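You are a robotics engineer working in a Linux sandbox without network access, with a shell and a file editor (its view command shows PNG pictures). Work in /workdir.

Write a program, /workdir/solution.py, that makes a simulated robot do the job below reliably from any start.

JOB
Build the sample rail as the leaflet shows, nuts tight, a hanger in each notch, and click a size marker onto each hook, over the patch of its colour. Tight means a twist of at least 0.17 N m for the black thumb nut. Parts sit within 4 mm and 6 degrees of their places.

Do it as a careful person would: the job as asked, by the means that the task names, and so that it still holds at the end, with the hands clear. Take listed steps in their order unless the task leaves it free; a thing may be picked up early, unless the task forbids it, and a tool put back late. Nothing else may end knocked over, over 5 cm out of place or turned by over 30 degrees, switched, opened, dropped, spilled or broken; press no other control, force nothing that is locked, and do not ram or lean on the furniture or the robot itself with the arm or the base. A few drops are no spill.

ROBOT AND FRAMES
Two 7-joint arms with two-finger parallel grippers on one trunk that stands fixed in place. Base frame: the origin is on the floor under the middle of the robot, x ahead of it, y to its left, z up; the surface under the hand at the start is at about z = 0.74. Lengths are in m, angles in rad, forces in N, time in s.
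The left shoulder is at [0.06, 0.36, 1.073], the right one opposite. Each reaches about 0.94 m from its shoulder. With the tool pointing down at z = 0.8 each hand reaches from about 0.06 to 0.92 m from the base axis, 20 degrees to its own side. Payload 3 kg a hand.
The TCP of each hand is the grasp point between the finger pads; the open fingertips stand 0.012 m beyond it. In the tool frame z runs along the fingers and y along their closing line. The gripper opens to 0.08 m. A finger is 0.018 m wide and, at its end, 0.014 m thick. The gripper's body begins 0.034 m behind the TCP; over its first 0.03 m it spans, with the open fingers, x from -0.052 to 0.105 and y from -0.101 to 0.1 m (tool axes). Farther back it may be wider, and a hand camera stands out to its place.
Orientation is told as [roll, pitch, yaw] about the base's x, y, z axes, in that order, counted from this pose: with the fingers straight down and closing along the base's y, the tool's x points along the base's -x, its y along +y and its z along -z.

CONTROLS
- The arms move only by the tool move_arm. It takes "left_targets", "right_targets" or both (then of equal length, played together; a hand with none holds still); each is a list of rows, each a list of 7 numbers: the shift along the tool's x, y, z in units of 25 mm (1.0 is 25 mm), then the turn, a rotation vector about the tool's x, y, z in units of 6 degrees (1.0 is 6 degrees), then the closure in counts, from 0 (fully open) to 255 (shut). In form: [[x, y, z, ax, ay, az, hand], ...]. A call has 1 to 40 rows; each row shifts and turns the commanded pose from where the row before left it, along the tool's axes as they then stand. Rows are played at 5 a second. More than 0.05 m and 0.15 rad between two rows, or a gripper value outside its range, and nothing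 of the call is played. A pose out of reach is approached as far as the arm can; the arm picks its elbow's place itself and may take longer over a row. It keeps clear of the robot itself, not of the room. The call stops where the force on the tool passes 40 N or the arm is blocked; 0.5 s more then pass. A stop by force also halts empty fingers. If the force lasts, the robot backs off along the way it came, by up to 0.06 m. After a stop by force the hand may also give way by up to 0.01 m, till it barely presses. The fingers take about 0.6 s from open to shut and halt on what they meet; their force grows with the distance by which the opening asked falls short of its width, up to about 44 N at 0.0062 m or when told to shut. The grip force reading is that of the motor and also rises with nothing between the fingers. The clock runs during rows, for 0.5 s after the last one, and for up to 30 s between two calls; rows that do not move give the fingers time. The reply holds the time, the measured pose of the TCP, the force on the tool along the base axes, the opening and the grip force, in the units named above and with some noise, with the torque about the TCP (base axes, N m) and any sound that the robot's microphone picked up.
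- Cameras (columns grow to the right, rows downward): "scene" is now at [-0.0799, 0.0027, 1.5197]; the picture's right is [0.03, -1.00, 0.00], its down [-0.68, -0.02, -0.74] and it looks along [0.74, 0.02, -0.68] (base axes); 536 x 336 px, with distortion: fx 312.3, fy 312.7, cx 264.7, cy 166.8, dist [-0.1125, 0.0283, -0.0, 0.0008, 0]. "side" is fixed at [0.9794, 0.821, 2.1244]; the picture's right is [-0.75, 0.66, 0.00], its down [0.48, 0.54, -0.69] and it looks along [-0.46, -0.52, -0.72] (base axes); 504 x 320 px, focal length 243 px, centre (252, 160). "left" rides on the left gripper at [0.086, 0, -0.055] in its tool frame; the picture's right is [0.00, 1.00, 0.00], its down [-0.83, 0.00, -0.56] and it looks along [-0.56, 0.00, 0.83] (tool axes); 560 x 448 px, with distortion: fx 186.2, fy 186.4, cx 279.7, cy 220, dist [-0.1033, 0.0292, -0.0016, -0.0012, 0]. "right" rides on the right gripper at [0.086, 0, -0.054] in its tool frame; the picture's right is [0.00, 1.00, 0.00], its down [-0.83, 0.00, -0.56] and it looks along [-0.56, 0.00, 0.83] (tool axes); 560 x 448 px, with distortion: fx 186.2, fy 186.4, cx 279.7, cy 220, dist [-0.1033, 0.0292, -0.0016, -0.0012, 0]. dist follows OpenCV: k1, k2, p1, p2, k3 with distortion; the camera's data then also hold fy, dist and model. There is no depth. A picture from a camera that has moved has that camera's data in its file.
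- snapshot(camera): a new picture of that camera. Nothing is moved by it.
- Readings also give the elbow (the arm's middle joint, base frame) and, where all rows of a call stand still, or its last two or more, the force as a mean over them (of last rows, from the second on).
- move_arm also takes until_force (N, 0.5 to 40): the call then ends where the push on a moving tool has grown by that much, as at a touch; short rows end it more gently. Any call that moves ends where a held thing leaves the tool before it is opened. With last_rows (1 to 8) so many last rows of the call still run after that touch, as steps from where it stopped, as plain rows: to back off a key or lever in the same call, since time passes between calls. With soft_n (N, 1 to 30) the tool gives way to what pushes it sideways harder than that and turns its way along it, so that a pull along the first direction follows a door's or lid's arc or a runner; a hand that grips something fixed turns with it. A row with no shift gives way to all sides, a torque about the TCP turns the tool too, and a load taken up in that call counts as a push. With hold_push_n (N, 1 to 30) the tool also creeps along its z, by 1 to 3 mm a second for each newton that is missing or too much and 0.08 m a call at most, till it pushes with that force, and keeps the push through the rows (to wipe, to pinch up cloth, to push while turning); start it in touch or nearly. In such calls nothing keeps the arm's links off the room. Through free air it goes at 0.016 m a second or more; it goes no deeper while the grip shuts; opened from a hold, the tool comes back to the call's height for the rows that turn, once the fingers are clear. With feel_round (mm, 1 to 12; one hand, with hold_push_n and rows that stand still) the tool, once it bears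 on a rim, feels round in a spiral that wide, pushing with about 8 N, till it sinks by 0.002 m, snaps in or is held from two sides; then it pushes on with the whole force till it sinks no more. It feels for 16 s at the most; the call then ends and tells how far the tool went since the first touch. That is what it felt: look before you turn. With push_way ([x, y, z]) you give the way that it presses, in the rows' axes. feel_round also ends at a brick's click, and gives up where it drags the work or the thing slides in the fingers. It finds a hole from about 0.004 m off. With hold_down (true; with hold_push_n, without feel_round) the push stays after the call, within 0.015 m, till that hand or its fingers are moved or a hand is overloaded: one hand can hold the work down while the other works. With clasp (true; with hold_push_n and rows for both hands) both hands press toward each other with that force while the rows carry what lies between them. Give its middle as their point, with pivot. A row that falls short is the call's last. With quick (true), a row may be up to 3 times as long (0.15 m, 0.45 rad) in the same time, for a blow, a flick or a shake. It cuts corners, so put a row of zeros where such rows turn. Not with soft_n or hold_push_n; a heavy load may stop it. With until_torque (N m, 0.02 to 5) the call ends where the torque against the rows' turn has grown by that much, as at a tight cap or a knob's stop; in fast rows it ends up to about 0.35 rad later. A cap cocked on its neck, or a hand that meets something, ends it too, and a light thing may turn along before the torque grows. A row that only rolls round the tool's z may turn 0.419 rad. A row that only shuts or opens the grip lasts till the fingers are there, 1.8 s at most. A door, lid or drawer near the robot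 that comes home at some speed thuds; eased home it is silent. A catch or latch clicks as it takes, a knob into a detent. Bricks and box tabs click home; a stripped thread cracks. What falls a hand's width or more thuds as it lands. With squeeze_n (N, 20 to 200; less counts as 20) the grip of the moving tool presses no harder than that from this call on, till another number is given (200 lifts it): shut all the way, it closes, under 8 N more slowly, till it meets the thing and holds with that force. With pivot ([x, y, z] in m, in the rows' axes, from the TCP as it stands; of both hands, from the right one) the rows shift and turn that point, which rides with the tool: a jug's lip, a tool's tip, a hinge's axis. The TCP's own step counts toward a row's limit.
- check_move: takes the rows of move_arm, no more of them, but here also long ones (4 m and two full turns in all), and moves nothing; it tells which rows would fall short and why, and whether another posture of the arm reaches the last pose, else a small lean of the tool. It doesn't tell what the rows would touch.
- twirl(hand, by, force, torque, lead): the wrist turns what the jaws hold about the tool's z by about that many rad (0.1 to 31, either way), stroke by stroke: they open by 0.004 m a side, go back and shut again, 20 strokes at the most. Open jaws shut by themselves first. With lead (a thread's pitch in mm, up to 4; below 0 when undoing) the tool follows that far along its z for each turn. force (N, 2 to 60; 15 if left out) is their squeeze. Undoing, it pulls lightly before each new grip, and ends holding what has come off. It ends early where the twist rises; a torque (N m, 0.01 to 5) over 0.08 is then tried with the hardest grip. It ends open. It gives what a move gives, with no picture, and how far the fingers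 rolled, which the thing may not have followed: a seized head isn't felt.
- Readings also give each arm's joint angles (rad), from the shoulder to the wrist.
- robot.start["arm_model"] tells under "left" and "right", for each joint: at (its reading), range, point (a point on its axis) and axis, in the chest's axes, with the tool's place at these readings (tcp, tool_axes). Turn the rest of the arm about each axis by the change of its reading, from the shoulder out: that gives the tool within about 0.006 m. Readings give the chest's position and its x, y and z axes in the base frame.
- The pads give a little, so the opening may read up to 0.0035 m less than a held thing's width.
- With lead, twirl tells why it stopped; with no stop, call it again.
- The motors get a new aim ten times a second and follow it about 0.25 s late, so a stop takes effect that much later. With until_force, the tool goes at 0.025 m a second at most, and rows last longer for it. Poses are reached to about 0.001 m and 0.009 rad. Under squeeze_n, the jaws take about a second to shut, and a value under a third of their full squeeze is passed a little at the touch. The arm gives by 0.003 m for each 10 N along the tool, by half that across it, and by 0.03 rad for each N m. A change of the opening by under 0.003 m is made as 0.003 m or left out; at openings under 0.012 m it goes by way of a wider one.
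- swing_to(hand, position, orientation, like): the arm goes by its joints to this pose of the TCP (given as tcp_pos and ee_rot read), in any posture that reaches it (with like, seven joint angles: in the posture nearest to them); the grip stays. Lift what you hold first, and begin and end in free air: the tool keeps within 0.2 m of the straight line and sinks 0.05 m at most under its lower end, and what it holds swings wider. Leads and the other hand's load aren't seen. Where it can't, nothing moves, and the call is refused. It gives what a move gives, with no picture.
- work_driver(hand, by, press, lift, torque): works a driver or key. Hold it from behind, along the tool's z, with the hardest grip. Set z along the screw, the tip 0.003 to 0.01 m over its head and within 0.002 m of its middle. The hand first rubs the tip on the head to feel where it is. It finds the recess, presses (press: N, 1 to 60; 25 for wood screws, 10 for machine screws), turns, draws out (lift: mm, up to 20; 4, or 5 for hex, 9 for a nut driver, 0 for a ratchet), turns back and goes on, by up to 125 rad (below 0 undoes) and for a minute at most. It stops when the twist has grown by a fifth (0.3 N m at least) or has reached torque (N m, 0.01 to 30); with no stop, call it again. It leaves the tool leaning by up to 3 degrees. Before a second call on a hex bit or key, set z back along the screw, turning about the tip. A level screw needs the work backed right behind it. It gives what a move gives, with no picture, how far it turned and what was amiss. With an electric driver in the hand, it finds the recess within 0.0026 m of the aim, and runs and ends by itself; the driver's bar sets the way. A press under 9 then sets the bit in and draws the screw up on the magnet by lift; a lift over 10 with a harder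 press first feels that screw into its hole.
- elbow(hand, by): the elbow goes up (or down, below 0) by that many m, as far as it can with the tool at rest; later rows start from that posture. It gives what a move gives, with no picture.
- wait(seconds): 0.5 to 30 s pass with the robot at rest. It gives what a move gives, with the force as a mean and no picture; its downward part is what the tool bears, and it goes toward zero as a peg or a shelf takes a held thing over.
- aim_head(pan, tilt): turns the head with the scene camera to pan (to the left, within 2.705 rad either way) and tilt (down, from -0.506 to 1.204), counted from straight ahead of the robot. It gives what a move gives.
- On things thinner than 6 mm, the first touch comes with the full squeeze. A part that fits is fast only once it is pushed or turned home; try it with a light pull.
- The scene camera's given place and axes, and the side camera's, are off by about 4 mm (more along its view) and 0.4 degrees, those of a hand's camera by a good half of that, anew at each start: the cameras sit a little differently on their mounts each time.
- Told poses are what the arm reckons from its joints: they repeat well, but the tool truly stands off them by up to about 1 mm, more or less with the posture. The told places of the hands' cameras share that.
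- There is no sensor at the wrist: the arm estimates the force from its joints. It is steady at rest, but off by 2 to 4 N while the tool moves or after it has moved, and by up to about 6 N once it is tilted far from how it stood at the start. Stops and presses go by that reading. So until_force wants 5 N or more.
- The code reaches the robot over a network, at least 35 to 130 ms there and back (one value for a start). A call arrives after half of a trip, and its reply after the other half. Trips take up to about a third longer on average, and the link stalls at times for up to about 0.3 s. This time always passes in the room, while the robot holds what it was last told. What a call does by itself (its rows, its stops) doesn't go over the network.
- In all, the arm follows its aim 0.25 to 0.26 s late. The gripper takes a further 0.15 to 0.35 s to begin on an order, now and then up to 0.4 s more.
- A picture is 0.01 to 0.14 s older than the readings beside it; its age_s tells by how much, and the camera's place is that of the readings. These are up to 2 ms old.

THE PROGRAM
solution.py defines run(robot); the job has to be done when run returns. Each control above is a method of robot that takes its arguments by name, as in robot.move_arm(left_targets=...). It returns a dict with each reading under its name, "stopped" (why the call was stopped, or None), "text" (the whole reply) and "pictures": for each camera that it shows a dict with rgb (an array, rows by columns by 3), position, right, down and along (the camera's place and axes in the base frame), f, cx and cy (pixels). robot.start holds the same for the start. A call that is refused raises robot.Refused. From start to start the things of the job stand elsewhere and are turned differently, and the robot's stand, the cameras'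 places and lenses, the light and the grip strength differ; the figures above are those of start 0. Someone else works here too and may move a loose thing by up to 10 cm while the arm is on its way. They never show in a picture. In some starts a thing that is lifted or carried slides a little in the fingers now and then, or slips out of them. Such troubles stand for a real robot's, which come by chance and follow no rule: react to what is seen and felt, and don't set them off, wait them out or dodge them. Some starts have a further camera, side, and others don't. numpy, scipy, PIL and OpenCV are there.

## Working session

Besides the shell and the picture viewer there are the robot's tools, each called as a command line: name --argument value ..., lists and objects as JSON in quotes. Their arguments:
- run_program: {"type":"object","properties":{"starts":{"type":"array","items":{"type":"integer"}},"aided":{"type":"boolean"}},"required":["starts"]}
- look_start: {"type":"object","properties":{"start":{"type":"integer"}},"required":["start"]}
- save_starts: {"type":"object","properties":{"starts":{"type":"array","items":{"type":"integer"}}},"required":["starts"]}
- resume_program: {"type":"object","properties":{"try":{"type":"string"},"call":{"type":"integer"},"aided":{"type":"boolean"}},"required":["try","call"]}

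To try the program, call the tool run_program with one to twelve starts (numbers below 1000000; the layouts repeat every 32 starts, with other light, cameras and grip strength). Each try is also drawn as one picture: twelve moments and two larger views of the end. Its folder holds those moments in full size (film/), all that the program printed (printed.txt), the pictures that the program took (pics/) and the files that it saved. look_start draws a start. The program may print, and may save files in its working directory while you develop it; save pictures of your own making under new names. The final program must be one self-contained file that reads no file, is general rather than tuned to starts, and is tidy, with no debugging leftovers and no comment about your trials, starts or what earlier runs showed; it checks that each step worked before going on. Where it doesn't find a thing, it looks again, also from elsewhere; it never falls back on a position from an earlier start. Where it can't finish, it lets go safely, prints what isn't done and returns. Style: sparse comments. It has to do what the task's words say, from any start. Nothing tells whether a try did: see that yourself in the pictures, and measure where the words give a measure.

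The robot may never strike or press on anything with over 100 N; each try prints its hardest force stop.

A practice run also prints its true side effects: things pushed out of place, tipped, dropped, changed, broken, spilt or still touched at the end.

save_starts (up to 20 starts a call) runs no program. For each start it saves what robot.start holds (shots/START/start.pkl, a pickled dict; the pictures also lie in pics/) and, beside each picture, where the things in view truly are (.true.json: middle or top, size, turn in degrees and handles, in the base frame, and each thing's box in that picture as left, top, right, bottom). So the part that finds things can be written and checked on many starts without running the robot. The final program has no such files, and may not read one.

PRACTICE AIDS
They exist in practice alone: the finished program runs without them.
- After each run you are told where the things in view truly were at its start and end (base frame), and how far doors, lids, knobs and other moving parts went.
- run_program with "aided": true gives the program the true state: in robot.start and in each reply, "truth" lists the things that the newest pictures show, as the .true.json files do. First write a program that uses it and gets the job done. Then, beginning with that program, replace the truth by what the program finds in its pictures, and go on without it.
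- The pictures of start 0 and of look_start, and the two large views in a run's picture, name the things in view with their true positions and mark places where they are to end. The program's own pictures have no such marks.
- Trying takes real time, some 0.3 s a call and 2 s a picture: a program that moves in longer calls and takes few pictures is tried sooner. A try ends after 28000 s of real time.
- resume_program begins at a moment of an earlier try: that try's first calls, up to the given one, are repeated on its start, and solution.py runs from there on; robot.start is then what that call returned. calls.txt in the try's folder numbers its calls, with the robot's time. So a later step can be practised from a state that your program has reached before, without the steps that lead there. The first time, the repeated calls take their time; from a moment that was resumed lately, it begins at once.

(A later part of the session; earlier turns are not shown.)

View /workdir/tmp/a.png

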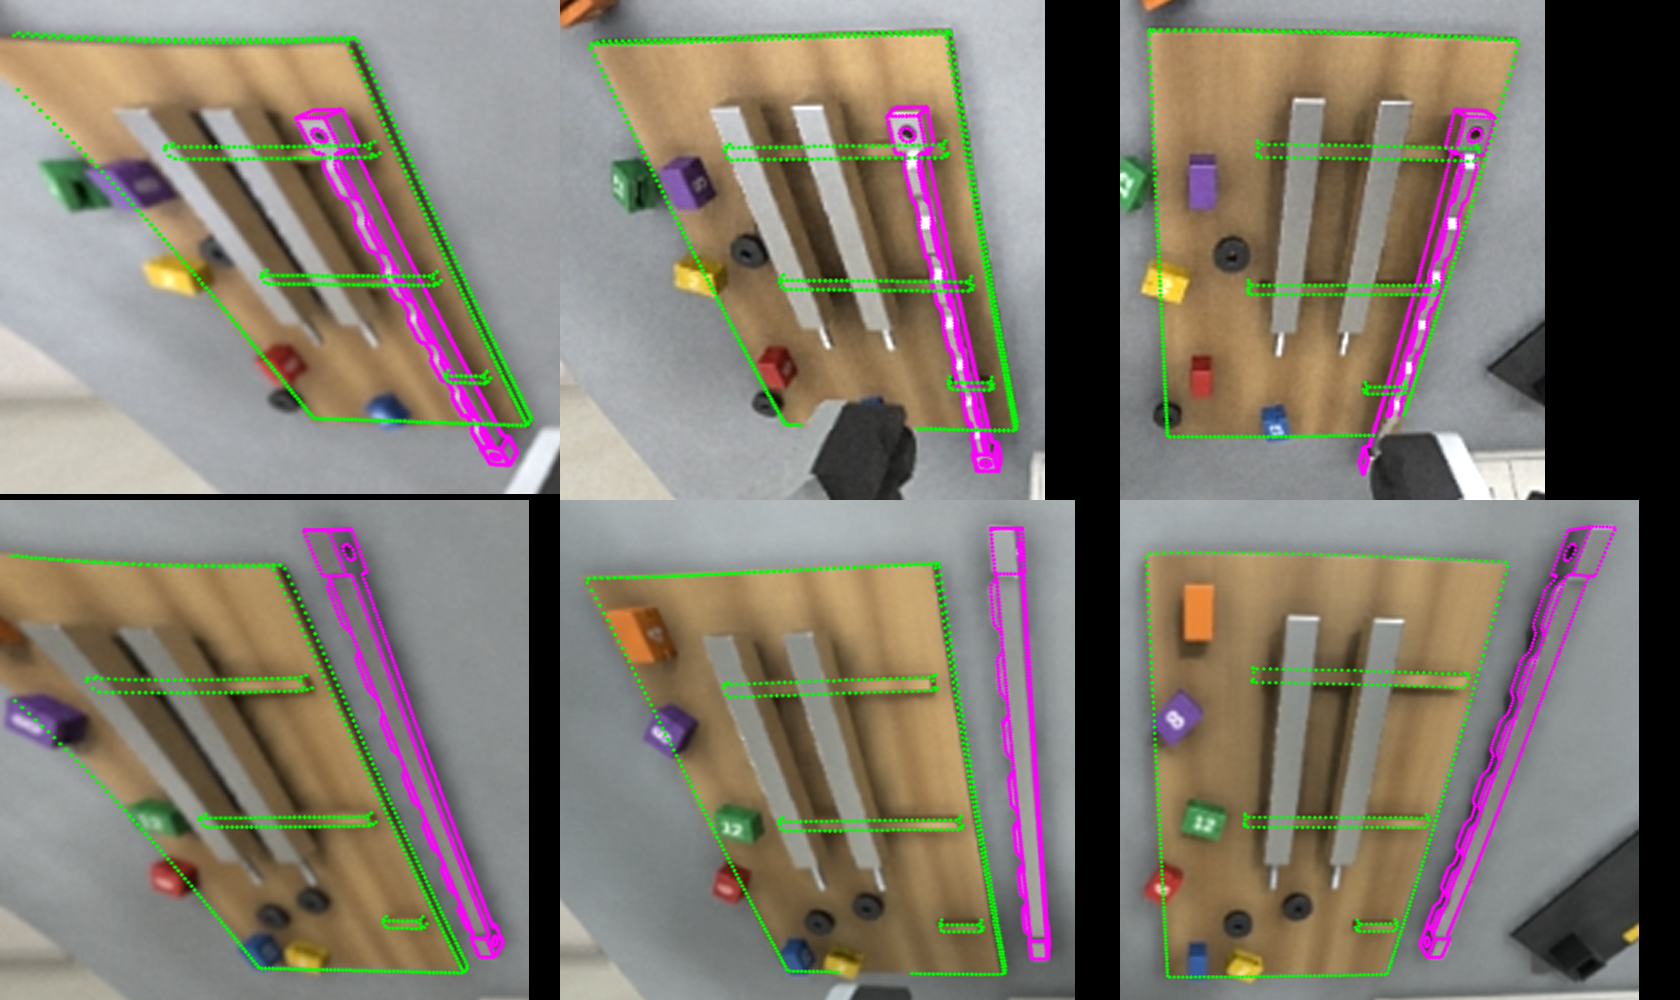

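```bash
cd /workdir && ls && wc -l src/*.py dev/*.py tests/*.py
```

```text
dev
pics
runs
shots
solution.py
src
start0
tests
tmp
  222 src/10_geometry.py
  135 src/20_views.py
  177 src/25_finding.py
  133 src/30_arms.py
  146 src/40_scene.py
    6 dev/build.py
   38 dev/dv.py
    8 dev/helpers.py
   31 dev/lib0.py
   47 dev/lib1.py
   17 dev/mont.py
   15 dev/sd.py
   21 dev/sv.py
   42 tests/t1.py
   26 tests/t2.py
   37 tests/t3.py
   15 tests/t4.py
   34 tests/t5.py
   29 tests/t6.py
   14 tests/t7.py
 1193 total
```

```bash
cd /workdir && cat src/10_geometry.py src/20_views.py
```

```text
"""Builds the sample rail: foot, posts, notched rail, thumb nuts, hangers and size markers."""
import itertools

import cv2
import numpy as np
from scipy import fft, ndimage
from scipy.optimize import least_squares, linear_sum_assignment
from scipy.spatial import ConvexHull
from scipy.spatial.transform import Rotation

MM = 0.001
DEG = np.pi / 180
X, Y, Z = np.eye(3)
TOOL_DOWN = np.diag([-1.0, 1.0, -1.0])
TABLE = 0.74


class Trouble(Exception):
    """A step did not work."""


# ---------------------------------------------------------------- poses (4 x 4 matrices)

def rot(vector):
    return cv2.Rodrigues(np.asarray(vector, float))[0]


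def rotvec(matrix):
    return Rotation.from_matrix(matrix[:3, :3]).as_rotvec()


def frame(place=(0, 0, 0), axes=np.eye(3)):
    pose = np.eye(4)
    pose[:3, :3], pose[:3, 3] = axes, place
    return pose


def shift(x=0.0, y=0.0, z=0.0):
    return frame((x, y, z))


def turn(axis, angle):
    return frame(axes=rot(np.asarray(axis) * angle))


def flat(x, y, z, yaw):
    return frame((x, y, z), rot(Z * yaw))


def inv(pose):
    return frame(-pose[:3, :3].T @ pose[:3, 3], pose[:3, :3].T)


def apply(pose, points):
    return np.asarray(points) @ pose[:3, :3].T + pose[:3, 3]


def unit(vectors):
    vectors = np.asarray(vectors, float)
    return vectors / np.maximum(np.linalg.norm(vectors, axis=-1, keepdims=True), 1e-12)


def wrap(angle, period=2 * np.pi):
    return (angle + period / 2) % period - period / 2


def heading(vector):
    return np.arctan2(vector[1], vector[0])


def angle_between(a, b):
    return np.arccos(np.clip(unit(a) @ unit(b), -1, 1))


def aligning(a, b):
    """The least rotation that takes direction a to b."""
    return rot(unit(np.cross(a, b)) * angle_between(a, b))


def distance(a, b):
    return np.linalg.norm(a[:3, 3] - b[:3, 3])


def tool_pose(place, yaw=0.0, pitch=0.0):
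    return frame(place, rot(Z * yaw) @ rot(Y * pitch) @ TOOL_DOWN)


# ---------------------------------------------------------------- shapes of the parts (given in mm)

def box(xs, ys, zs):
    return np.array(list(itertools.product(xs, ys, zs)), float)


def ring(radius, z, x=0.0, sides=12):
    a = np.linspace(0, 2 * np.pi, sides + 1)
    return np.c_[x + radius * np.cos(a), radius * np.sin(a), np.full(sides + 1, z)]


def drum(radius, bottom, top, x=0.0):
    return np.r_[ring(radius, bottom, x), ring(radius, top, x)]


def slab(outline, thickness):
    return np.array([(x, y, z) for x, z in outline for y in (-thickness / 2, thickness / 2)], float)


def square(x, y, z, half_x, half_y):
    return [(x + i * half_x, y + j * half_y, z) for i, j in ((-1, -1), (1, -1), (1, 1), (-1, 1), (-1, -1))]


class Shape:
    """A union of convex solids and of lines drawn on them, with sample points along all edges."""

    def __init__(self, solids, lines=(), step=2.0):
        hulls = [ConvexHull(np.asarray(s, float) * MM) for s in solids]
        self.planes = [np.unique(h.equations.round(7), axis=0) for h in hulls]
        self.corners = np.concatenate([h.points[h.vertices] for h in hulls] or [np.zeros((1, 3))])
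        self.middle, self.half = (self.corners.min(0) + self.corners.max(0)) / 2, np.ptp(self.corners, axis=0) / 2
        self.radius = np.linalg.norm(self.half)
        self.step = step * MM
        rows = []
        for k, hull in enumerate(hulls):
            for i, neighbours in enumerate(hull.neighbors):
                for j in neighbours[neighbours > i]:
                    normals = hull.equations[[i, j], :3]
                    if normals[0] @ normals[1] < 0.99:
                        ends = hull.points[np.intersect1d(hull.simplices[i], hull.simplices[j])]
                        edge = self._samples(*ends, normals)
                        for other in self.planes[:k] + self.planes[k + 1:]:
                            edge = edge[(edge[:, :3] @ other[:, :3].T + other[:, 3]).max(1) > 0.05 * MM]
                        rows.append(edge)
        for line in lines:
            line = np.asarray(line, float) * MM
            rows += [self._samples(a, b, np.zeros((2, 3))) for a, b in zip(line, line[1:])]
        rows = np.concatenate(rows)
        self.points, self.tangents, self.normals = rows[:, :3], rows[:, 3:6], rows[:, 6:].reshape(-1, 2, 3)
        self.sharp = (self.normals[:, 0] * self.normals[:, 1]).sum(1) < 0.6

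    def _samples(self, a, b, normals):
        n = max(1, round(np.linalg.norm(b - a) / self.step))
        points = a + np.outer((np.arange(n) + 0.5) / n, b - a)
        return np.c_[points, np.tile(np.r_[(b - a) / n, normals.ravel()], (n, 1))]

    def gap(self, points):
        """A lower bound of each point's distance from the shape, below 0 inside."""
        return np.min([(points @ p[:, :3].T + p[:, 3]).max(-1) for p in self.planes], axis=0)

    def least_gap(self, points, enough):
        near = (np.abs(points - self.middle) < self.half + enough).all(1)
        return self.gap(points[near]).min(initial=enough) if near.any() else enough

    def hides(self, points, eye, margin):
        """Which of the points the shape, grown by margin, hides from the eye."""
        hidden = np.zeros(len(points), bool)
        if np.linalg.norm(np.cross(unit(points - eye), self.middle - eye), axis=1).min(initial=9) > self.radius + margin:
            return hidden
        for p in self.planes:
            near = points @ p[:, :3].T + p[:, 3] - margin
            rate = (eye - points) @ p[:, :3].T + 1e-12
            enter = np.where(rate < 0, -near / rate, 0).max(1)
            leave = np.where(rate > 0, -near / rate, 1).min(1)
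            hidden |= enter < leave
        return hidden


SOCKET_X, SOCKET_TOP, PLATE_TOP = 148 * MM, 39 * MM, 10 * MM
POST_LENGTH, STUD_LENGTH, EYE_HEIGHT, NOTCH_FLOOR = 160 * MM, 26 * MM, 14 * MM, 14 * MM
NUT_HEIGHT, BOARD_TOP, RIB_TOP = 12 * MM, 8 * MM, 16 * MM
HANGER_DROP, HANGER_PITCH = 116 * MM, 36 * MM
NOTCHES = (np.arange(6) - 2.5) * 40 * MM
PATCHES = np.array([(x, -46 * MM, PLATE_TOP) for x in NOTCHES])

FOOT = Shape([box((-172, 172), (-60, 60), (0, 10))]
             + [box((x - 13.5, x + 13.5), (-13.5, 13.5), (10, 39)) for x in (-148, 148)],
             [square(x / MM, -46, 10, 9.5, 8.5) for x in NOTCHES], step=3)
POST = Shape([box((-9, 9), (-9, 9), (0, 160)), drum(2.5, 160, 186)])
RAIL = Shape([box((-137, 137), (-4.2, 4.2), (0, 14))]
             + [box((x - 11, x + 11), (-9, 9), (0, 14)) for x in (-148, 148)]
             + [slab([(x - 15, 14), (x + 15, 14), (x + 10, 18), (x - 10, 18)], 8) for x in range(-120, 121, 40)],
             [ring(4.2, z, x) for x in (-148, 148) for z in (0, 14)])
NUT = Shape([drum(12.2, -6, 6)], [ring(3, z) for z in (-6, 6)])
MARKER = Shape([box((-14, 14), (-8, 8), (-10, 10))], step=1.5)
HANGER = Shape([slab(outline, 7) for outline in (
    [(-116, -116), (116, -116), (117, -109), (-117, -109)],
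    [(-19, -61), (19, -61), (19, -49.5), (-19, -49.5)],
    [(-10, -49.5), (4, -49.5), (-8, -26), (-17, -26)],
    [(-17, -26), (-8, -26), (-5.5, 0), (-13.5, 0)],
    [(-13.5, 0), (13.5, 0), (12, 6), (-12, 6)],
    [(5.5, 0), (13.5, 0), (14, -12), (8, -14)],
    *([(s * 19, -61), (s * 19, -49.5), (s * 117, -85), (s * 112, -95)] for s in (-1, 1)),
    *([(s * 117, -85), (s * 120, -94), (s * 117, -109), (s * 112, -109), (s * 112, -95)] for s in (-1, 1)))]
    + [slab([(-8, 6), (8, 6), (6, 13), (-6, 13)], 3)])
BOARD = Shape([box((-165, 165), (-105, 105), (0, 8))]
              + [box((x - 4, x + 4), (y, 95), (8, 16)) for x, y in ((-100, -42), (0, -42), (100, 61))], step=4)
RACK = Shape([box((-125, 125), (-111, 111), (0, 8))], step=6)
LEAFLET = Shape([box((0, 3), (-211, 211), (0, 300))], step=8)
EDGE = Shape([], [[(0, -400, 0), (0, 400, 0)]], step=6)
PADS = Shape([], [[(9.9, s * 43, 7.8), (9.9, s * 49, 7.8), (9.9, s * 49, -5.7), (-8.1, s * 49, -5.7), (-8.1, s * 41, -5.7)]
                  for s in (-1, 1)], step=1)
FINGER = Shape([box((-10, 10), (0, 13.5), (-7, 11.5)),
                np.r_[box((-10, 10), (8, 14), (-7,)), box((-11, 11), (10, 27), (-25, -34))]])
PALM = Shape([box((-23, 23), (-102, 102), (-120, -34)), box((-52, -23), (-17, 17), (-85, -44)),
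              drum(45, -260, -120)], step=5)
CAMERA = Shape([slab([(89, -48), (108, -70), (92, -86), (72, -62)], 28),
                slab([(80, -64), (80, -80), (23, -104), (23, -90)], 14)], step=4)
WRIST = Shape([drum(70, -70, 70)], step=15)


def gripper(pose, gap):
    """The gripper's pieces with their poses; the camera comes last."""
    return [(FINGER, pose @ shift(y=gap / 2)), (FINGER, pose @ turn(Z, np.pi) @ shift(y=gap / 2)),
            (PALM, pose), (CAMERA, pose)]


def resting(shape, attitude, level):
    """The shape's pose with its middle over the origin and its underside `level` above the table."""
    pose = attitude @ frame(-shape.middle)
    return shift(z=TABLE + level - apply(pose, shape.corners)[:, 2].min()) @ pose


def turned_about(point, rotation, pose):
    return frame(point, rotation) @ frame(-point) @ pose


# ---------------------------------------------------------------- pictures

COLOURS = ('yellow', 'orange', 'red', 'purple', 'blue', 'green')
# log(red / green) and log(blue / green)
TINTS = dict(yellow=(0.19, -1.1), orange=(0.55, -0.76), red=(1.0, -0.1), purple=(0.32, 0.55), blue=(-0.47, 0.47),
             green=(-0.63, -0.5), wood=(0.21, -0.35), grey=(0.0, 0.0))


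class View:
    """A picture with its camera. `blocks` lists (shape, pose) of what rides in front of the lens."""

    def __init__(self, picture, mount=np.eye(4), blocks=()):
        u, _, v = np.linalg.svd(np.array([picture['right'], picture['down'], picture['along']], float).T)
        self.told = frame(picture['position'], u @ v)
        self.pose = self.told @ mount
        self.focal = np.array([picture['f'], picture.get('fy', picture['f'])], float)
        self.centre = np.array([picture['cx'], picture['cy']]) - 0.5
        self.lens = np.array(picture.get('dist', np.zeros(5)), float)
        self.rgb = np.asarray(picture['rgb'], np.float32)
        self.size = np.array(self.rgb.shape[1::-1])
        self.blocks = list(blocks)
        smooth, level = (cv2.GaussianBlur(self.rgb, (0, 0), blur) for blur in (0.6, 4))
        self.slopes = [cv2.Scharr(smooth, cv2.CV_32F, *d) / (32 * (level + 20)) for d in ((1, 0), (0, 1))]
        self.grain = max(3 * np.median(np.linalg.norm(self.slopes[0], axis=2)), 0.02)
        tint = np.log((smooth[..., ::2] + 8) / (smooth[..., 1:2] + 8))
        tint -= np.median(tint[np.linalg.norm(tint, axis=2) < 0.2], axis=0)
        self.tints = np.linalg.norm(tint[:, :, None] - np.float32(list(TINTS.values())), axis=3).argmin(2)

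    @property
    def eye(self):
        return self.pose[:3, 3]

    def pixels(self, points, pose=None):
        q = apply(inv(self.pose if pose is None else pose), points)
        x, y = np.moveaxis(np.clip(q[..., :2] / np.maximum(q[..., 2:], 1e-4), -3, 3), -1, 0)
        k1, k2, p1, p2, k3 = self.lens
        r = x * x + y * y
        radial = 1 + r * (k1 + r * (k2 + r * k3))
        return np.stack([x * radial + 2 * p1 * x * y + p2 * (r + 2 * x * x),
                         y * radial + p1 * (r + 2 * y * y) + 2 * p2 * x * y], -1) * self.focal + self.centre

    def sees(self, points, others=()):
        uv = self.pixels(points)
        seen = (uv > 3).all(1) & (uv < self.size - 4).all(1) & (apply(inv(self.pose), points)[:, 2] > 0.01)
        for shape, pose in [*self.blocks, *others]:
            back = inv(pose)
            seen[seen] = ~shape.hides(apply(back, points[seen]), apply(back, self.eye), 0.7 * MM)
        return seen

    def read(self, image, uv):
        uv = uv.astype(np.float32)
        return cv2.remap(image, uv[..., 0], uv[..., 1], cv2.INTER_LINEAR, borderMode=cv2.BORDER_REPLICATE)

    def colours(self, points):
        return self.read(self.rgb, self.pixels(points))

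    def mask(self, tint):
        return np.float32(self.tints == list(TINTS).index(tint))

    def edges(self, uv, normals, reach):
        """Offsets and strengths (0 to 1) of the clearest edges along each normal."""
        offsets = np.arange(-reach - 1, reach + 1.1, 0.5)
        line = uv[:, None] + offsets[None, :, None] * normals[:, None]
        gx, gy = (self.read(s, line) for s in self.slopes)
        nx, ny = normals[:, 0, None, None], normals[:, 1, None, None]
        rise = np.linalg.norm(gx * nx + gy * ny, axis=2)
        clear = np.maximum(rise - np.linalg.norm(gy * nx - gx * ny, axis=2), 0)[:, 2:-2]
        before, here, after = rise[:, :-4], rise[:, 2:-2], rise[:, 4:]
        peak = (here >= rise[:, 1:-3]) & (here > rise[:, 3:-1]) & (here > (before + after) / 2)
        exact = offsets[2:-2] + np.clip((after - before) / (2 * (2 * here - before - after) + 1e-9), -0.6, 0.6)
        strength = peak * clear ** 2 / (clear ** 2 + 2 * self.grain ** 2)
        best = np.argsort(-strength, axis=1)[:, :8]
        return np.take_along_axis(exact, best, 1), np.take_along_axis(strength, best, 1)


def outline(shape, pose, view, others=()):
    """The shape's edge points in a view, their normals in the picture, their weights, and which are not hidden."""
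    eye = apply(inv(pose), view.eye)
    facing = (shape.normals * unit(eye - shape.points)[:, None]).sum(2) >= 0
    keep = (facing[:, 0] != facing[:, 1]) | (facing.all(1) & shape.sharp)
    keep[keep] = ~shape.hides(shape.points[keep], eye, -0.05 * MM)
    keep[keep] = view.sees(apply(pose, shape.points[keep]))
    points, along = shape.points[keep], shape.tangents[keep]
    step = view.pixels(apply(pose, points + along / 2)) - view.pixels(apply(pose, points - along / 2))
    weights = np.minimum(np.linalg.norm(step, axis=1) / 3, 1.5)
    return points, unit(step) @ [[0, 1], [-1, 0]], weights, view.sees(apply(pose, points), others)


def fit(shape, start, views, shifts, turns, axes=None, others=(), tries=120):
    """The pose near `start` whose edges match the views best, and the share of its edges that match.

    shifts (mm) and turns (degrees) tell how far off `start` may be, along and about `axes`
    (by default the base axes, at the shape's middle).
    """
    axes = frame(apply(start, shape.middle)) if axes is None else axes
    spread = np.r_[np.broadcast_to(shifts, 3) * MM, np.broadcast_to(turns, 3) * DEG]
    random = np.random.default_rng(0)
    state, score = np.zeros(6), 0.0

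    def posed(d):
        return axes @ frame(d[:3] * spread[:3], rot(d[3:] * spread[3:])) @ inv(axes) @ start

    for scatter, count in ((1.0, tries), (0.25, tries // 4), (0.0, 1), (0.0, 1)):
        poses = [posed(state + 0.01 * d) for d in np.r_[np.zeros((1, 6)), np.eye(6)]]
        found, total = [], 5
        for view in views:
            points, normals, weights, free = outline(shape, poses[0], view, others)
            total += weights @ np.where(free, 1, 0.3)
            stride = 1 + free.sum() // 400 if scatter else 1
            points, normals, weights = points[free][::stride], normals[free][::stride], weights[free][::stride] * stride
            if len(points):
                uv = np.array([view.pixels(apply(p, points)) for p in poses])
                rates = ((uv[1:] - uv[0]) * normals).sum(2).T / 0.01
                reach = int(np.clip(2.5 * scatter * np.percentile(np.linalg.norm(rates, axis=1), 90), 4, 50))
                found.append((rates, weights, *view.edges(uv[0], normals, reach)))
        if not found:
            return start, 0.0
        rates, weights, offsets, strengths = (np.concatenate(a).astype(np.float32) for a in zip(*found))
        steps = random.uniform(-1.7, 1.7, (count, 6)) * scatter * (spread > 0)
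        steps[0] = 0
        widest = np.clip(0.3 * scatter * np.median(np.linalg.norm(rates, axis=1)), 1.0, 5.0)
        outer = (rates[:, :, None] * rates[:, None, :]).reshape(-1, 36)
        for blur in np.geomspace(widest, 0.7, 9):
            miss = offsets - (steps.astype(np.float32) @ rates.T)[:, :, None]
            match = strengths * np.exp(miss * miss * np.float32(-0.5 / blur ** 2))
            share = match * (weights / (match.sum(2) + 0.15))[:, :, None] * np.float32(0.25 / blur ** 2)
            normal = (share.sum(2) @ outer).reshape(-1, 6, 6) + np.eye(6)
            steps = np.linalg.solve(normal, ((share * offsets).sum(2) @ rates - state)[:, :, None])[:, :, 0]
        miss = offsets - (steps @ rates.T)[:, :, None]
        scores = (strengths * np.exp(-0.5 * miss ** 2)).max(2) @ weights / total
        best = np.argmax(scores - 0.005 * ((state + steps) ** 2).sum(1))
        state, score = state + steps[best], scores[best]
    return posed(state), score
```

```bash
cd /workdir && cat src/25_finding.py src/30_arms.py
```

```text
# ---------------------------------------------------------------- finding things

def camera_mount(pictures, lens):
    """How a hand's camera sits off its told place, from the open finger pads in its pictures."""
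    still = dict(pictures[0], position=lens[:3, 3], right=lens[:3, 0], down=lens[:3, 1], along=lens[:3, 2],
                 rgb=np.median([p['rgb'] for p in pictures], axis=0))
    view = View(still)
    pad = view.colours(np.array([[(4 * MM, y, -3 * MM) for y in (-45 * MM, 45 * MM)]])).mean()
    rough, _ = fit(PADS, np.eye(4), [View(dict(still, rgb=np.minimum(still['rgb'], 1.5 * pad + 10)))], 3, 0)
    exact, _ = fit(PADS, rough, [view], 0.5, 0)
    return frame(-lens[:3, :3].T @ exact[:3, 3])


class Grid:
    """Square cells over a piece of the table."""

    def __init__(self, low, high, cell):
        self.low, self.cell = np.array(low, float), cell
        self.xy = np.stack(np.meshgrid(*(np.arange(a, b, cell) for a, b in zip(low, high)), indexing='ij'), -1)
        self.shape = self.xy.shape[:2]

    def at(self, z):
        return np.dstack([self.xy, np.full(self.shape, z)])

    def seen(self, view, z, others=()):
        points = self.at(z)[::4, ::4]
        seen = view.sees(points.reshape(-1, 3), others).reshape(points.shape[:2])
        return cv2.resize(seen.astype(np.float32), self.shape[::-1]) > 0.99

    def peaks(self, scores, apart, count):
        """The cells of the highest local maxima."""
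        cells = np.argwhere((scores == ndimage.maximum_filter(scores, 2 * int(apart / self.cell) + 1)) & (scores > 0))
        return [tuple(c) for c in cells[np.argsort(-scores[tuple(cells.T)])[:count]]]

    def merge(self, views, z, measure, others=()):
        """The mean of a measure over the views that show each cell."""
        points, seen = self.at(z), [self.seen(view, z, others) for view in views]
        return sum(s * measure(view, view.pixels(points)) for s, view in zip(seen, views)) / (sum(seen) + 0.3)

    def match(self, field, places, weights, yaws, count, spins=0):
        """Where weighted places (complex numbers) cover the most of a field, as poses at height 0."""
        spectrum, scores = fft.fft2(field), []
        for spin in np.exp(1j * np.asarray(yaws)):
            cells, stamp = np.round(places * spin / self.cell), np.zeros(self.shape, complex)
            np.add.at(stamp, (cells.real.astype(int) % self.shape[0], cells.imag.astype(int) % self.shape[1]),
                      weights * spin ** spins)
            scores.append(np.float32(fft.ifft2(spectrum * fft.fft2(stamp).conj()).real))
        best = np.argmax(scores, axis=0)
        return [flat(*self.xy[c], 0, yaws[best[c]]) for c in self.peaks(np.max(scores, axis=0), 12 * MM, count)]


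def edge_field(view, uv):
    """Clearness and doubled direction of the edges in a resampled picture, as complex numbers."""
    image = np.log(cv2.GaussianBlur(view.read(view.rgb, uv), (0, 0), 0.8) + 20)
    field = ((np.gradient(image, axis=0) + 1j * np.gradient(image, axis=1)) ** 2).sum(2)
    return field / (np.abs(field) + 0.08 ** 2)


def dark_field(view, uv):
    return np.log(110 / (view.read(view.rgb, uv).max(2) + 10))


def tint_field(tint):
    return lambda view, uv: view.read(view.mask(tint), uv)


def search_edges(shape, rest, views, grid, yaws, count, others=(), level=None):
    """Likely poses of a shape that lies as in `rest` but for its place and yaw, by the edges of its upper side."""
    points, along = apply(rest, shape.points), unit(shape.tangents @ rest[:3, :3].T)
    keep = (np.abs(along[:, 2]) < 0.7) & (((shape.normals @ rest[2, :3]).max(1) > 0.4) | ~shape.normals.any((1, 2)))
    level = np.median(points[keep, 2]) if level is None else level
    keep &= np.abs(points[:, 2] - level) < 4.5 * MM
    places, directions = points[keep, :2] @ [1, 1j], along[keep, :2] @ [1, 1j]
    field = grid.merge(views, level, edge_field, others)
    return [pose @ rest for pose in grid.match(field, places, -directions ** 2, np.asarray(yaws) * DEG, count, 2)]


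def search_patch(field, grid, half, rim, yaws, count):
    """Likely poses of a rectangle within which a field is high, and low on a rim around it."""
    places = Grid(-np.add(half, rim), np.add(half, rim), grid.cell).xy.reshape(-1, 2) + grid.cell / 2
    inside = (np.abs(places) < half).all(1)
    return grid.match(field, places @ [1, 1j], inside / inside.sum() - ~inside / (~inside).sum(), np.asarray(yaws) * DEG, count)


def best_fit(shape, starts, views, shifts, turns, others=()):
    return max((fit(shape, start, views, shifts, turns, others=others, tries=40) for start in starts),
               key=lambda found: found[1], default=(None, 0.0))


def marker_guesses(colour, place, views):
    """Poses near `place` in which a marker's outline matches the blots of its colour."""
    angles = np.arange(24) * 15 * DEG
    ways, blots = np.array([np.cos(angles), np.sin(angles)]), []
    for view in views:
        centre, size = view.pixels(place), view.focal[0] / np.linalg.norm(place - view.eye) * MM
        labels, _ = ndimage.label(cv2.morphologyEx(view.mask(colour), cv2.MORPH_OPEN, np.ones((3, 3))))
        cells = np.argwhere(labels)[:, ::-1]
        ids, away = labels[labels > 0], np.linalg.norm(cells - centre, axis=1) / size
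        cells = cells[np.isin(ids, ids[away < 12]) & (away < 40)]
        if len(cells) > (8 * size) ** 2 and view.sees(place + MARKER.corners).all():
            blots.append((view, size, (cells @ ways).max(0) + 1.5))
    if not blots:
        return []
    axes = Rotation.from_matrix([rot(Z * yaw) @ rot(a * 90 * DEG) for a in (Z, X, Y) for yaw in angles[:12]])
    places, core = np.tile(place, (len(axes), 1)), MARKER.corners - 1.5 * MM * np.sign(MARKER.corners)
    for k in range(16):
        arms = core @ axes.as_matrix().transpose(0, 2, 1)
        nudged = places[:, None] + arms + np.array([0 * arms, *(0 * arms + MM * a for a in np.eye(3)),
                                                    *(np.cross(0.05 * a, arms) for a in np.eye(3))])
        reach = np.concatenate([((view.pixels(nudged) @ ways).max(2) - edge) / size + 1 for view, size, edge in blots], 2)
        miss, rates = reach[0], (reach[1:] - reach[0]).transpose(1, 0, 2)
        weights = 1 / (1 + (miss / np.where(miss > 0, 1, 2) / max(1, 4 - k / 2)) ** 2)
        stiffness = np.diag([0.1, 0.1, 0.5, *[30 if k < 6 else 1] * 2, 0.1])
        step = -np.linalg.solve((rates * weights[:, None]) @ rates.transpose(0, 2, 1) + stiffness,
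                                rates @ (weights * miss)[:, :, None])[:, :, 0]
        places, axes = places + MM * step[:, :3], Rotation.from_rotvec(0.05 * step[:, 3:]) * axes
    costs = np.minimum(np.abs(miss), 3).mean(1)
    guesses = []
    for k in np.argsort(costs):
        if all(np.abs(np.diag(axes[k].as_matrix().T @ g[:3, :3])).min() < 0.97 for g in guesses):
            guesses.append(frame(places[k], axes[k].as_matrix()))
    return guesses[:5]


def face_shades(pose, views, axis, sign):
    """For each view of a marker's face: its weight, and the brightness of the middle's extremes against the rim."""
    half = MARKER.corners.max(0)
    long, short = (k for k in range(3) if k != axis)
    points = np.zeros((11, 11, 3))
    points[..., axis] = sign * half[axis]
    points[..., long], points[..., short] = np.meshgrid(np.linspace(-0.6, 0.6, 11) * half[long],
                                                        np.linspace(-0.8, 0.8, 11) * half[short])
    points = apply(pose, points)
    for view in views:
        sight = view.eye - points[5, 5]
        facing = sign * pose[:3, axis] @ unit(sight)
        if facing > 0.25 and view.sees(points[5]).all():
            shade = view.colours(points)
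            rim = max(np.median(shade[row], axis=0).sum() for row in (0, -1))
            yield (facing * 0.12 / np.linalg.norm(sight)) ** 2, np.median(shade[3:8].sum(2), axis=1).min() / rim, \
                np.percentile(shade[2:9].min(2), 90) * 3 / rim


def fit_marker(colour, place, views, others=()):
    """A marker's pose with its slot along -z, how well it matches, and how clearly the slot's side shows."""
    found = []
    for guess in marker_guesses(colour, place, views):
        pose, score = fit(MARKER, guess, views, 1, 4, others=others, tries=40)
        digits = [(weight, (white > 0.9) == (axis == 1)) for axis in range(3) for sign in (-1, 1)
                  for weight, _, white in face_shades(pose, views, axis, sign)]
        agree = sum(w * ok for w, ok in digits) / (sum(w for w, _ in digits) + 1e-6)
        slot = sum(-sign * weight * np.clip((0.78 - dark) / 0.15, -1, 1) for sign in (-1, 1)
                   for weight, dark, _ in face_shades(pose, views, 2, sign))
        found.append((score + 0.2 * (agree - 1), pose if slot > 0 else pose @ turn(X, np.pi), abs(slot)))
    score, pose, slot = max(found, key=lambda f: f[0], default=(0.0, None, 0.0))
    return pose, score, slot


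def nearest(views, place):
    return sorted((v for v in views if v.sees(place[None])[0]), key=lambda v: np.linalg.norm(v.eye - place))[:3]


def fit_nut(place, views, others=()):
    """A nut near `place`, level or leaning; what isn't black gets no score."""
    views = nearest(views, place)
    starts = [frame(place, rot(a * 18 * DEG)) for a in (0 * X, X, -X, Y, -Y)]
    pose, score = best_fit(NUT, starts, views, 3, (5, 5, 0), others)
    top = apply(pose, ring(8, 6) * MM)[None]
    return pose, score * all(np.median(v.colours(top).max(2)) < 0.75 * np.median(v.rgb) for v in views)


def fit_hanger(pose, views, others=()):
    """A hanger that stands on its bar near `pose`, upright or leaning."""
    bar = pose @ shift(z=-HANGER_DROP)
    return fit(HANGER, pose, views, (3, 1.5, 0.5), (5, 0, 1), bar, others)


# ---------------------------------------------------------------- arms

class Chain:
    """An arm's joints, for telling which tool poses it reaches and where its links then lie."""

    def __init__(self, model, chest):
        self.zero = np.array(model['at'])
        self.low, self.high = np.array(model['range']).T
        self.points = apply(chest, model['point'])
        self.axes = unit(model['axis']) @ chest[:3, :3].T
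        self.tool = chest @ frame(model['tcp'], np.array(model['tool_axes']).T)
        self.shoulder = self.points[0]

    def forward(self, angles):
        """Tool poses, joint points and joint axes for rows of joint angles."""
        poses = np.tile(np.eye(4), (len(angles), 1, 1))
        points, axes = np.zeros((2, len(angles), 7, 3))
        for k, (point, axis) in enumerate(zip(self.points, self.axes)):
            points[:, k], axes[:, k] = poses[:, :3, :3] @ point + poses[:, :3, 3], poses[:, :3, :3] @ axis
            joint = np.tile(np.eye(4), (len(angles), 1, 1))
            joint[:, :3, :3] = Rotation.from_rotvec(np.outer(angles[:, k] - self.zero[k], axis)).as_matrix()
            joint[:, :3, 3] = point - joint[:, :3, :3] @ point
            poses = poses @ joint
        return poses @ self.tool, points, axes

    def solve(self, goals):
        """For each goal, the least room (rad) left to a joint's stop or to a stretched elbow, and the joint points."""
        goals = np.reshape(goals, (-1, 4, 4))
        angles = np.tile(np.r_[0, 0.5, 0, 1.5, 0, 1.1, 0], (len(goals), 1))
        angles[:, 0] = np.arctan2(*(goals[:, 1::-1, 3] - self.shoulder[1::-1]).T) * self.axes[0, 2]
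        for k in range(24):
            poses, points, axes = self.forward(angles)
            twist = Rotation.from_matrix(goals[:, :3, :3] @ poses[:, :3, :3].transpose(0, 2, 1)).as_rotvec()
            if k == 0:
                angles[:, 6] += (twist * axes[:, 6]).sum(1)
                continue
            miss = np.c_[goals[:, :3, 3] - poses[:, :3, 3], 0.3 * twist]
            rates = np.concatenate([np.cross(axes, poses[:, None, :3, 3] - points), 0.3 * axes], 2)
            drift = -0.3 * (k < 16) * angles * [0, 0, 1, 0, 0.2, 0, 0]
            rest = miss - (drift[:, None] @ rates)[:, 0]
            pull = np.linalg.solve(rates.transpose(0, 2, 1) @ rates + 2e-4 * np.eye(6), rest[:, :, None])
            change = drift + (rates @ pull)[:, :, 0]
            angles += change / np.maximum(np.abs(change).max(1, keepdims=True) / 0.4, 1)
            angles[:, 3] = np.maximum(angles[:, 3], STRETCHED)
        middle = (self.low + self.high) / 2
        angles = middle + wrap(angles - middle)
        room = np.minimum(angles - self.low, self.high - angles).min(1)
        room = np.minimum(room, angles[:, 3] - STRETCHED) - 50 * np.linalg.norm(miss, axis=1)
        return room, points


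STRETCHED = 0.5


class Arm:
    """One arm with its gripper and camera. `aim` is the pose that it was last told."""

    def __init__(self, body, side):
        self.body, self.side = body, side
        start = body.robot.start
        self.chain = Chain(start['arm_model'][side], frame(start['chest position'], np.array(start['chest axes']).T))
        self.aim, self.closure, self.mount = self.pose, 0, np.eye(4)

    def reading(self, name):
        return np.array(self.body.readings[f'{self.side}_{name}'], float)

    @property
    def pose(self):
        return frame(self.reading('tcp_pos'), Rotation.from_euler('xyz', self.reading('ee_rot')).as_matrix() @ TOOL_DOWN)

    @property
    def gap(self):
        return float(self.reading('finger_gap'))

    def lean_and_spin(self, pose):
        """A pose's tilt from upright and its turn about the tool, counted within the wrist's travel."""
        lean = aligning(-Z, pose[:3, 2])
        middle = heading(pose[:3, 3] - self.chain.shoulder) - np.sign(self.chain.shoulder[1]) * 45 * DEG
        return rotvec(lean), middle + wrap(heading(lean.T @ -pose[:3, 0]) - middle)

    def way(self, start, goal, step, swing):
        (lean, spin), (end_lean, end_spin) = self.lean_and_spin(start), self.lean_and_spin(goal)
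        angle = np.linalg.norm(end_lean - lean) + abs(end_spin - spin)
        count = max(1, int(np.ceil(max(distance(start, goal) / step, angle / swing))))
        return [frame(start[:3, 3] + t * (goal[:3, 3] - start[:3, 3]),
                      rot(lean + t * (end_lean - lean)) @ rot(Z * (spin + t * (end_spin - spin))) @ TOOL_DOWN)
                for t in np.arange(1, count + 1) / count]

    def play(self, poses, **options):
        """Sends the tool through these poses, one a row. Returns why it was stopped, if it was."""
        steps = [inv(a) @ b for a, b in zip([self.aim, *poses], poses)]
        rows = [[*map(float, s[:3, 3] / 0.025), *map(float, rotvec(s) / (6 * DEG)), self.closure] for s in steps]
        self.aim = poses[-1]
        for k in range(0, len(rows), 40):
            reply = self.body.call('move_arm', **{f'{self.side}_targets': rows[k:k + 40]}, **options)
            if reply['stopped'] or 'out of reach' in reply['text']:
                self.aim = self.pose
                return reply['stopped'] or 'out of reach'
        return None

    def move(self, *goals, step=48 * MM, swing=0.145, rest=0, **options):
        poses = []
        for start, goal in zip([self.aim, *goals], goals):
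            poses += poses[-1:] + self.way(start, goal, step, swing)
        return self.play(poses + poses[-1:] * rest, **options)

    def settle(self, goal, within=0.4 * MM):
        """Takes out what is left between the tool and a goal in free air."""
        for _ in range(3):
            self.aim = self.pose
            if distance(self.aim, goal) < within and np.linalg.norm(rotvec(inv(self.aim) @ goal)) < 0.008:
                return
            self.move(goal, step=10 * MM)
        self.aim = self.pose

    def open(self, gap=0.08, **options):
        self.closure = round(255 * float(np.clip(1 - gap / 0.08, 0, 1)))
        return self.play([self.aim] * 2, **options)


class Body:
    """The robot with its latest readings."""

    def __init__(self, robot):
        self.robot, self.readings = robot, dict(robot.start)
        self.arms = self.left, self.right = Arm(self, 'left'), Arm(self, 'right')

    def call(self, name, **arguments):
        reply = getattr(self.robot, name)(**arguments)
        self.readings.update(reply)
        return reply
```

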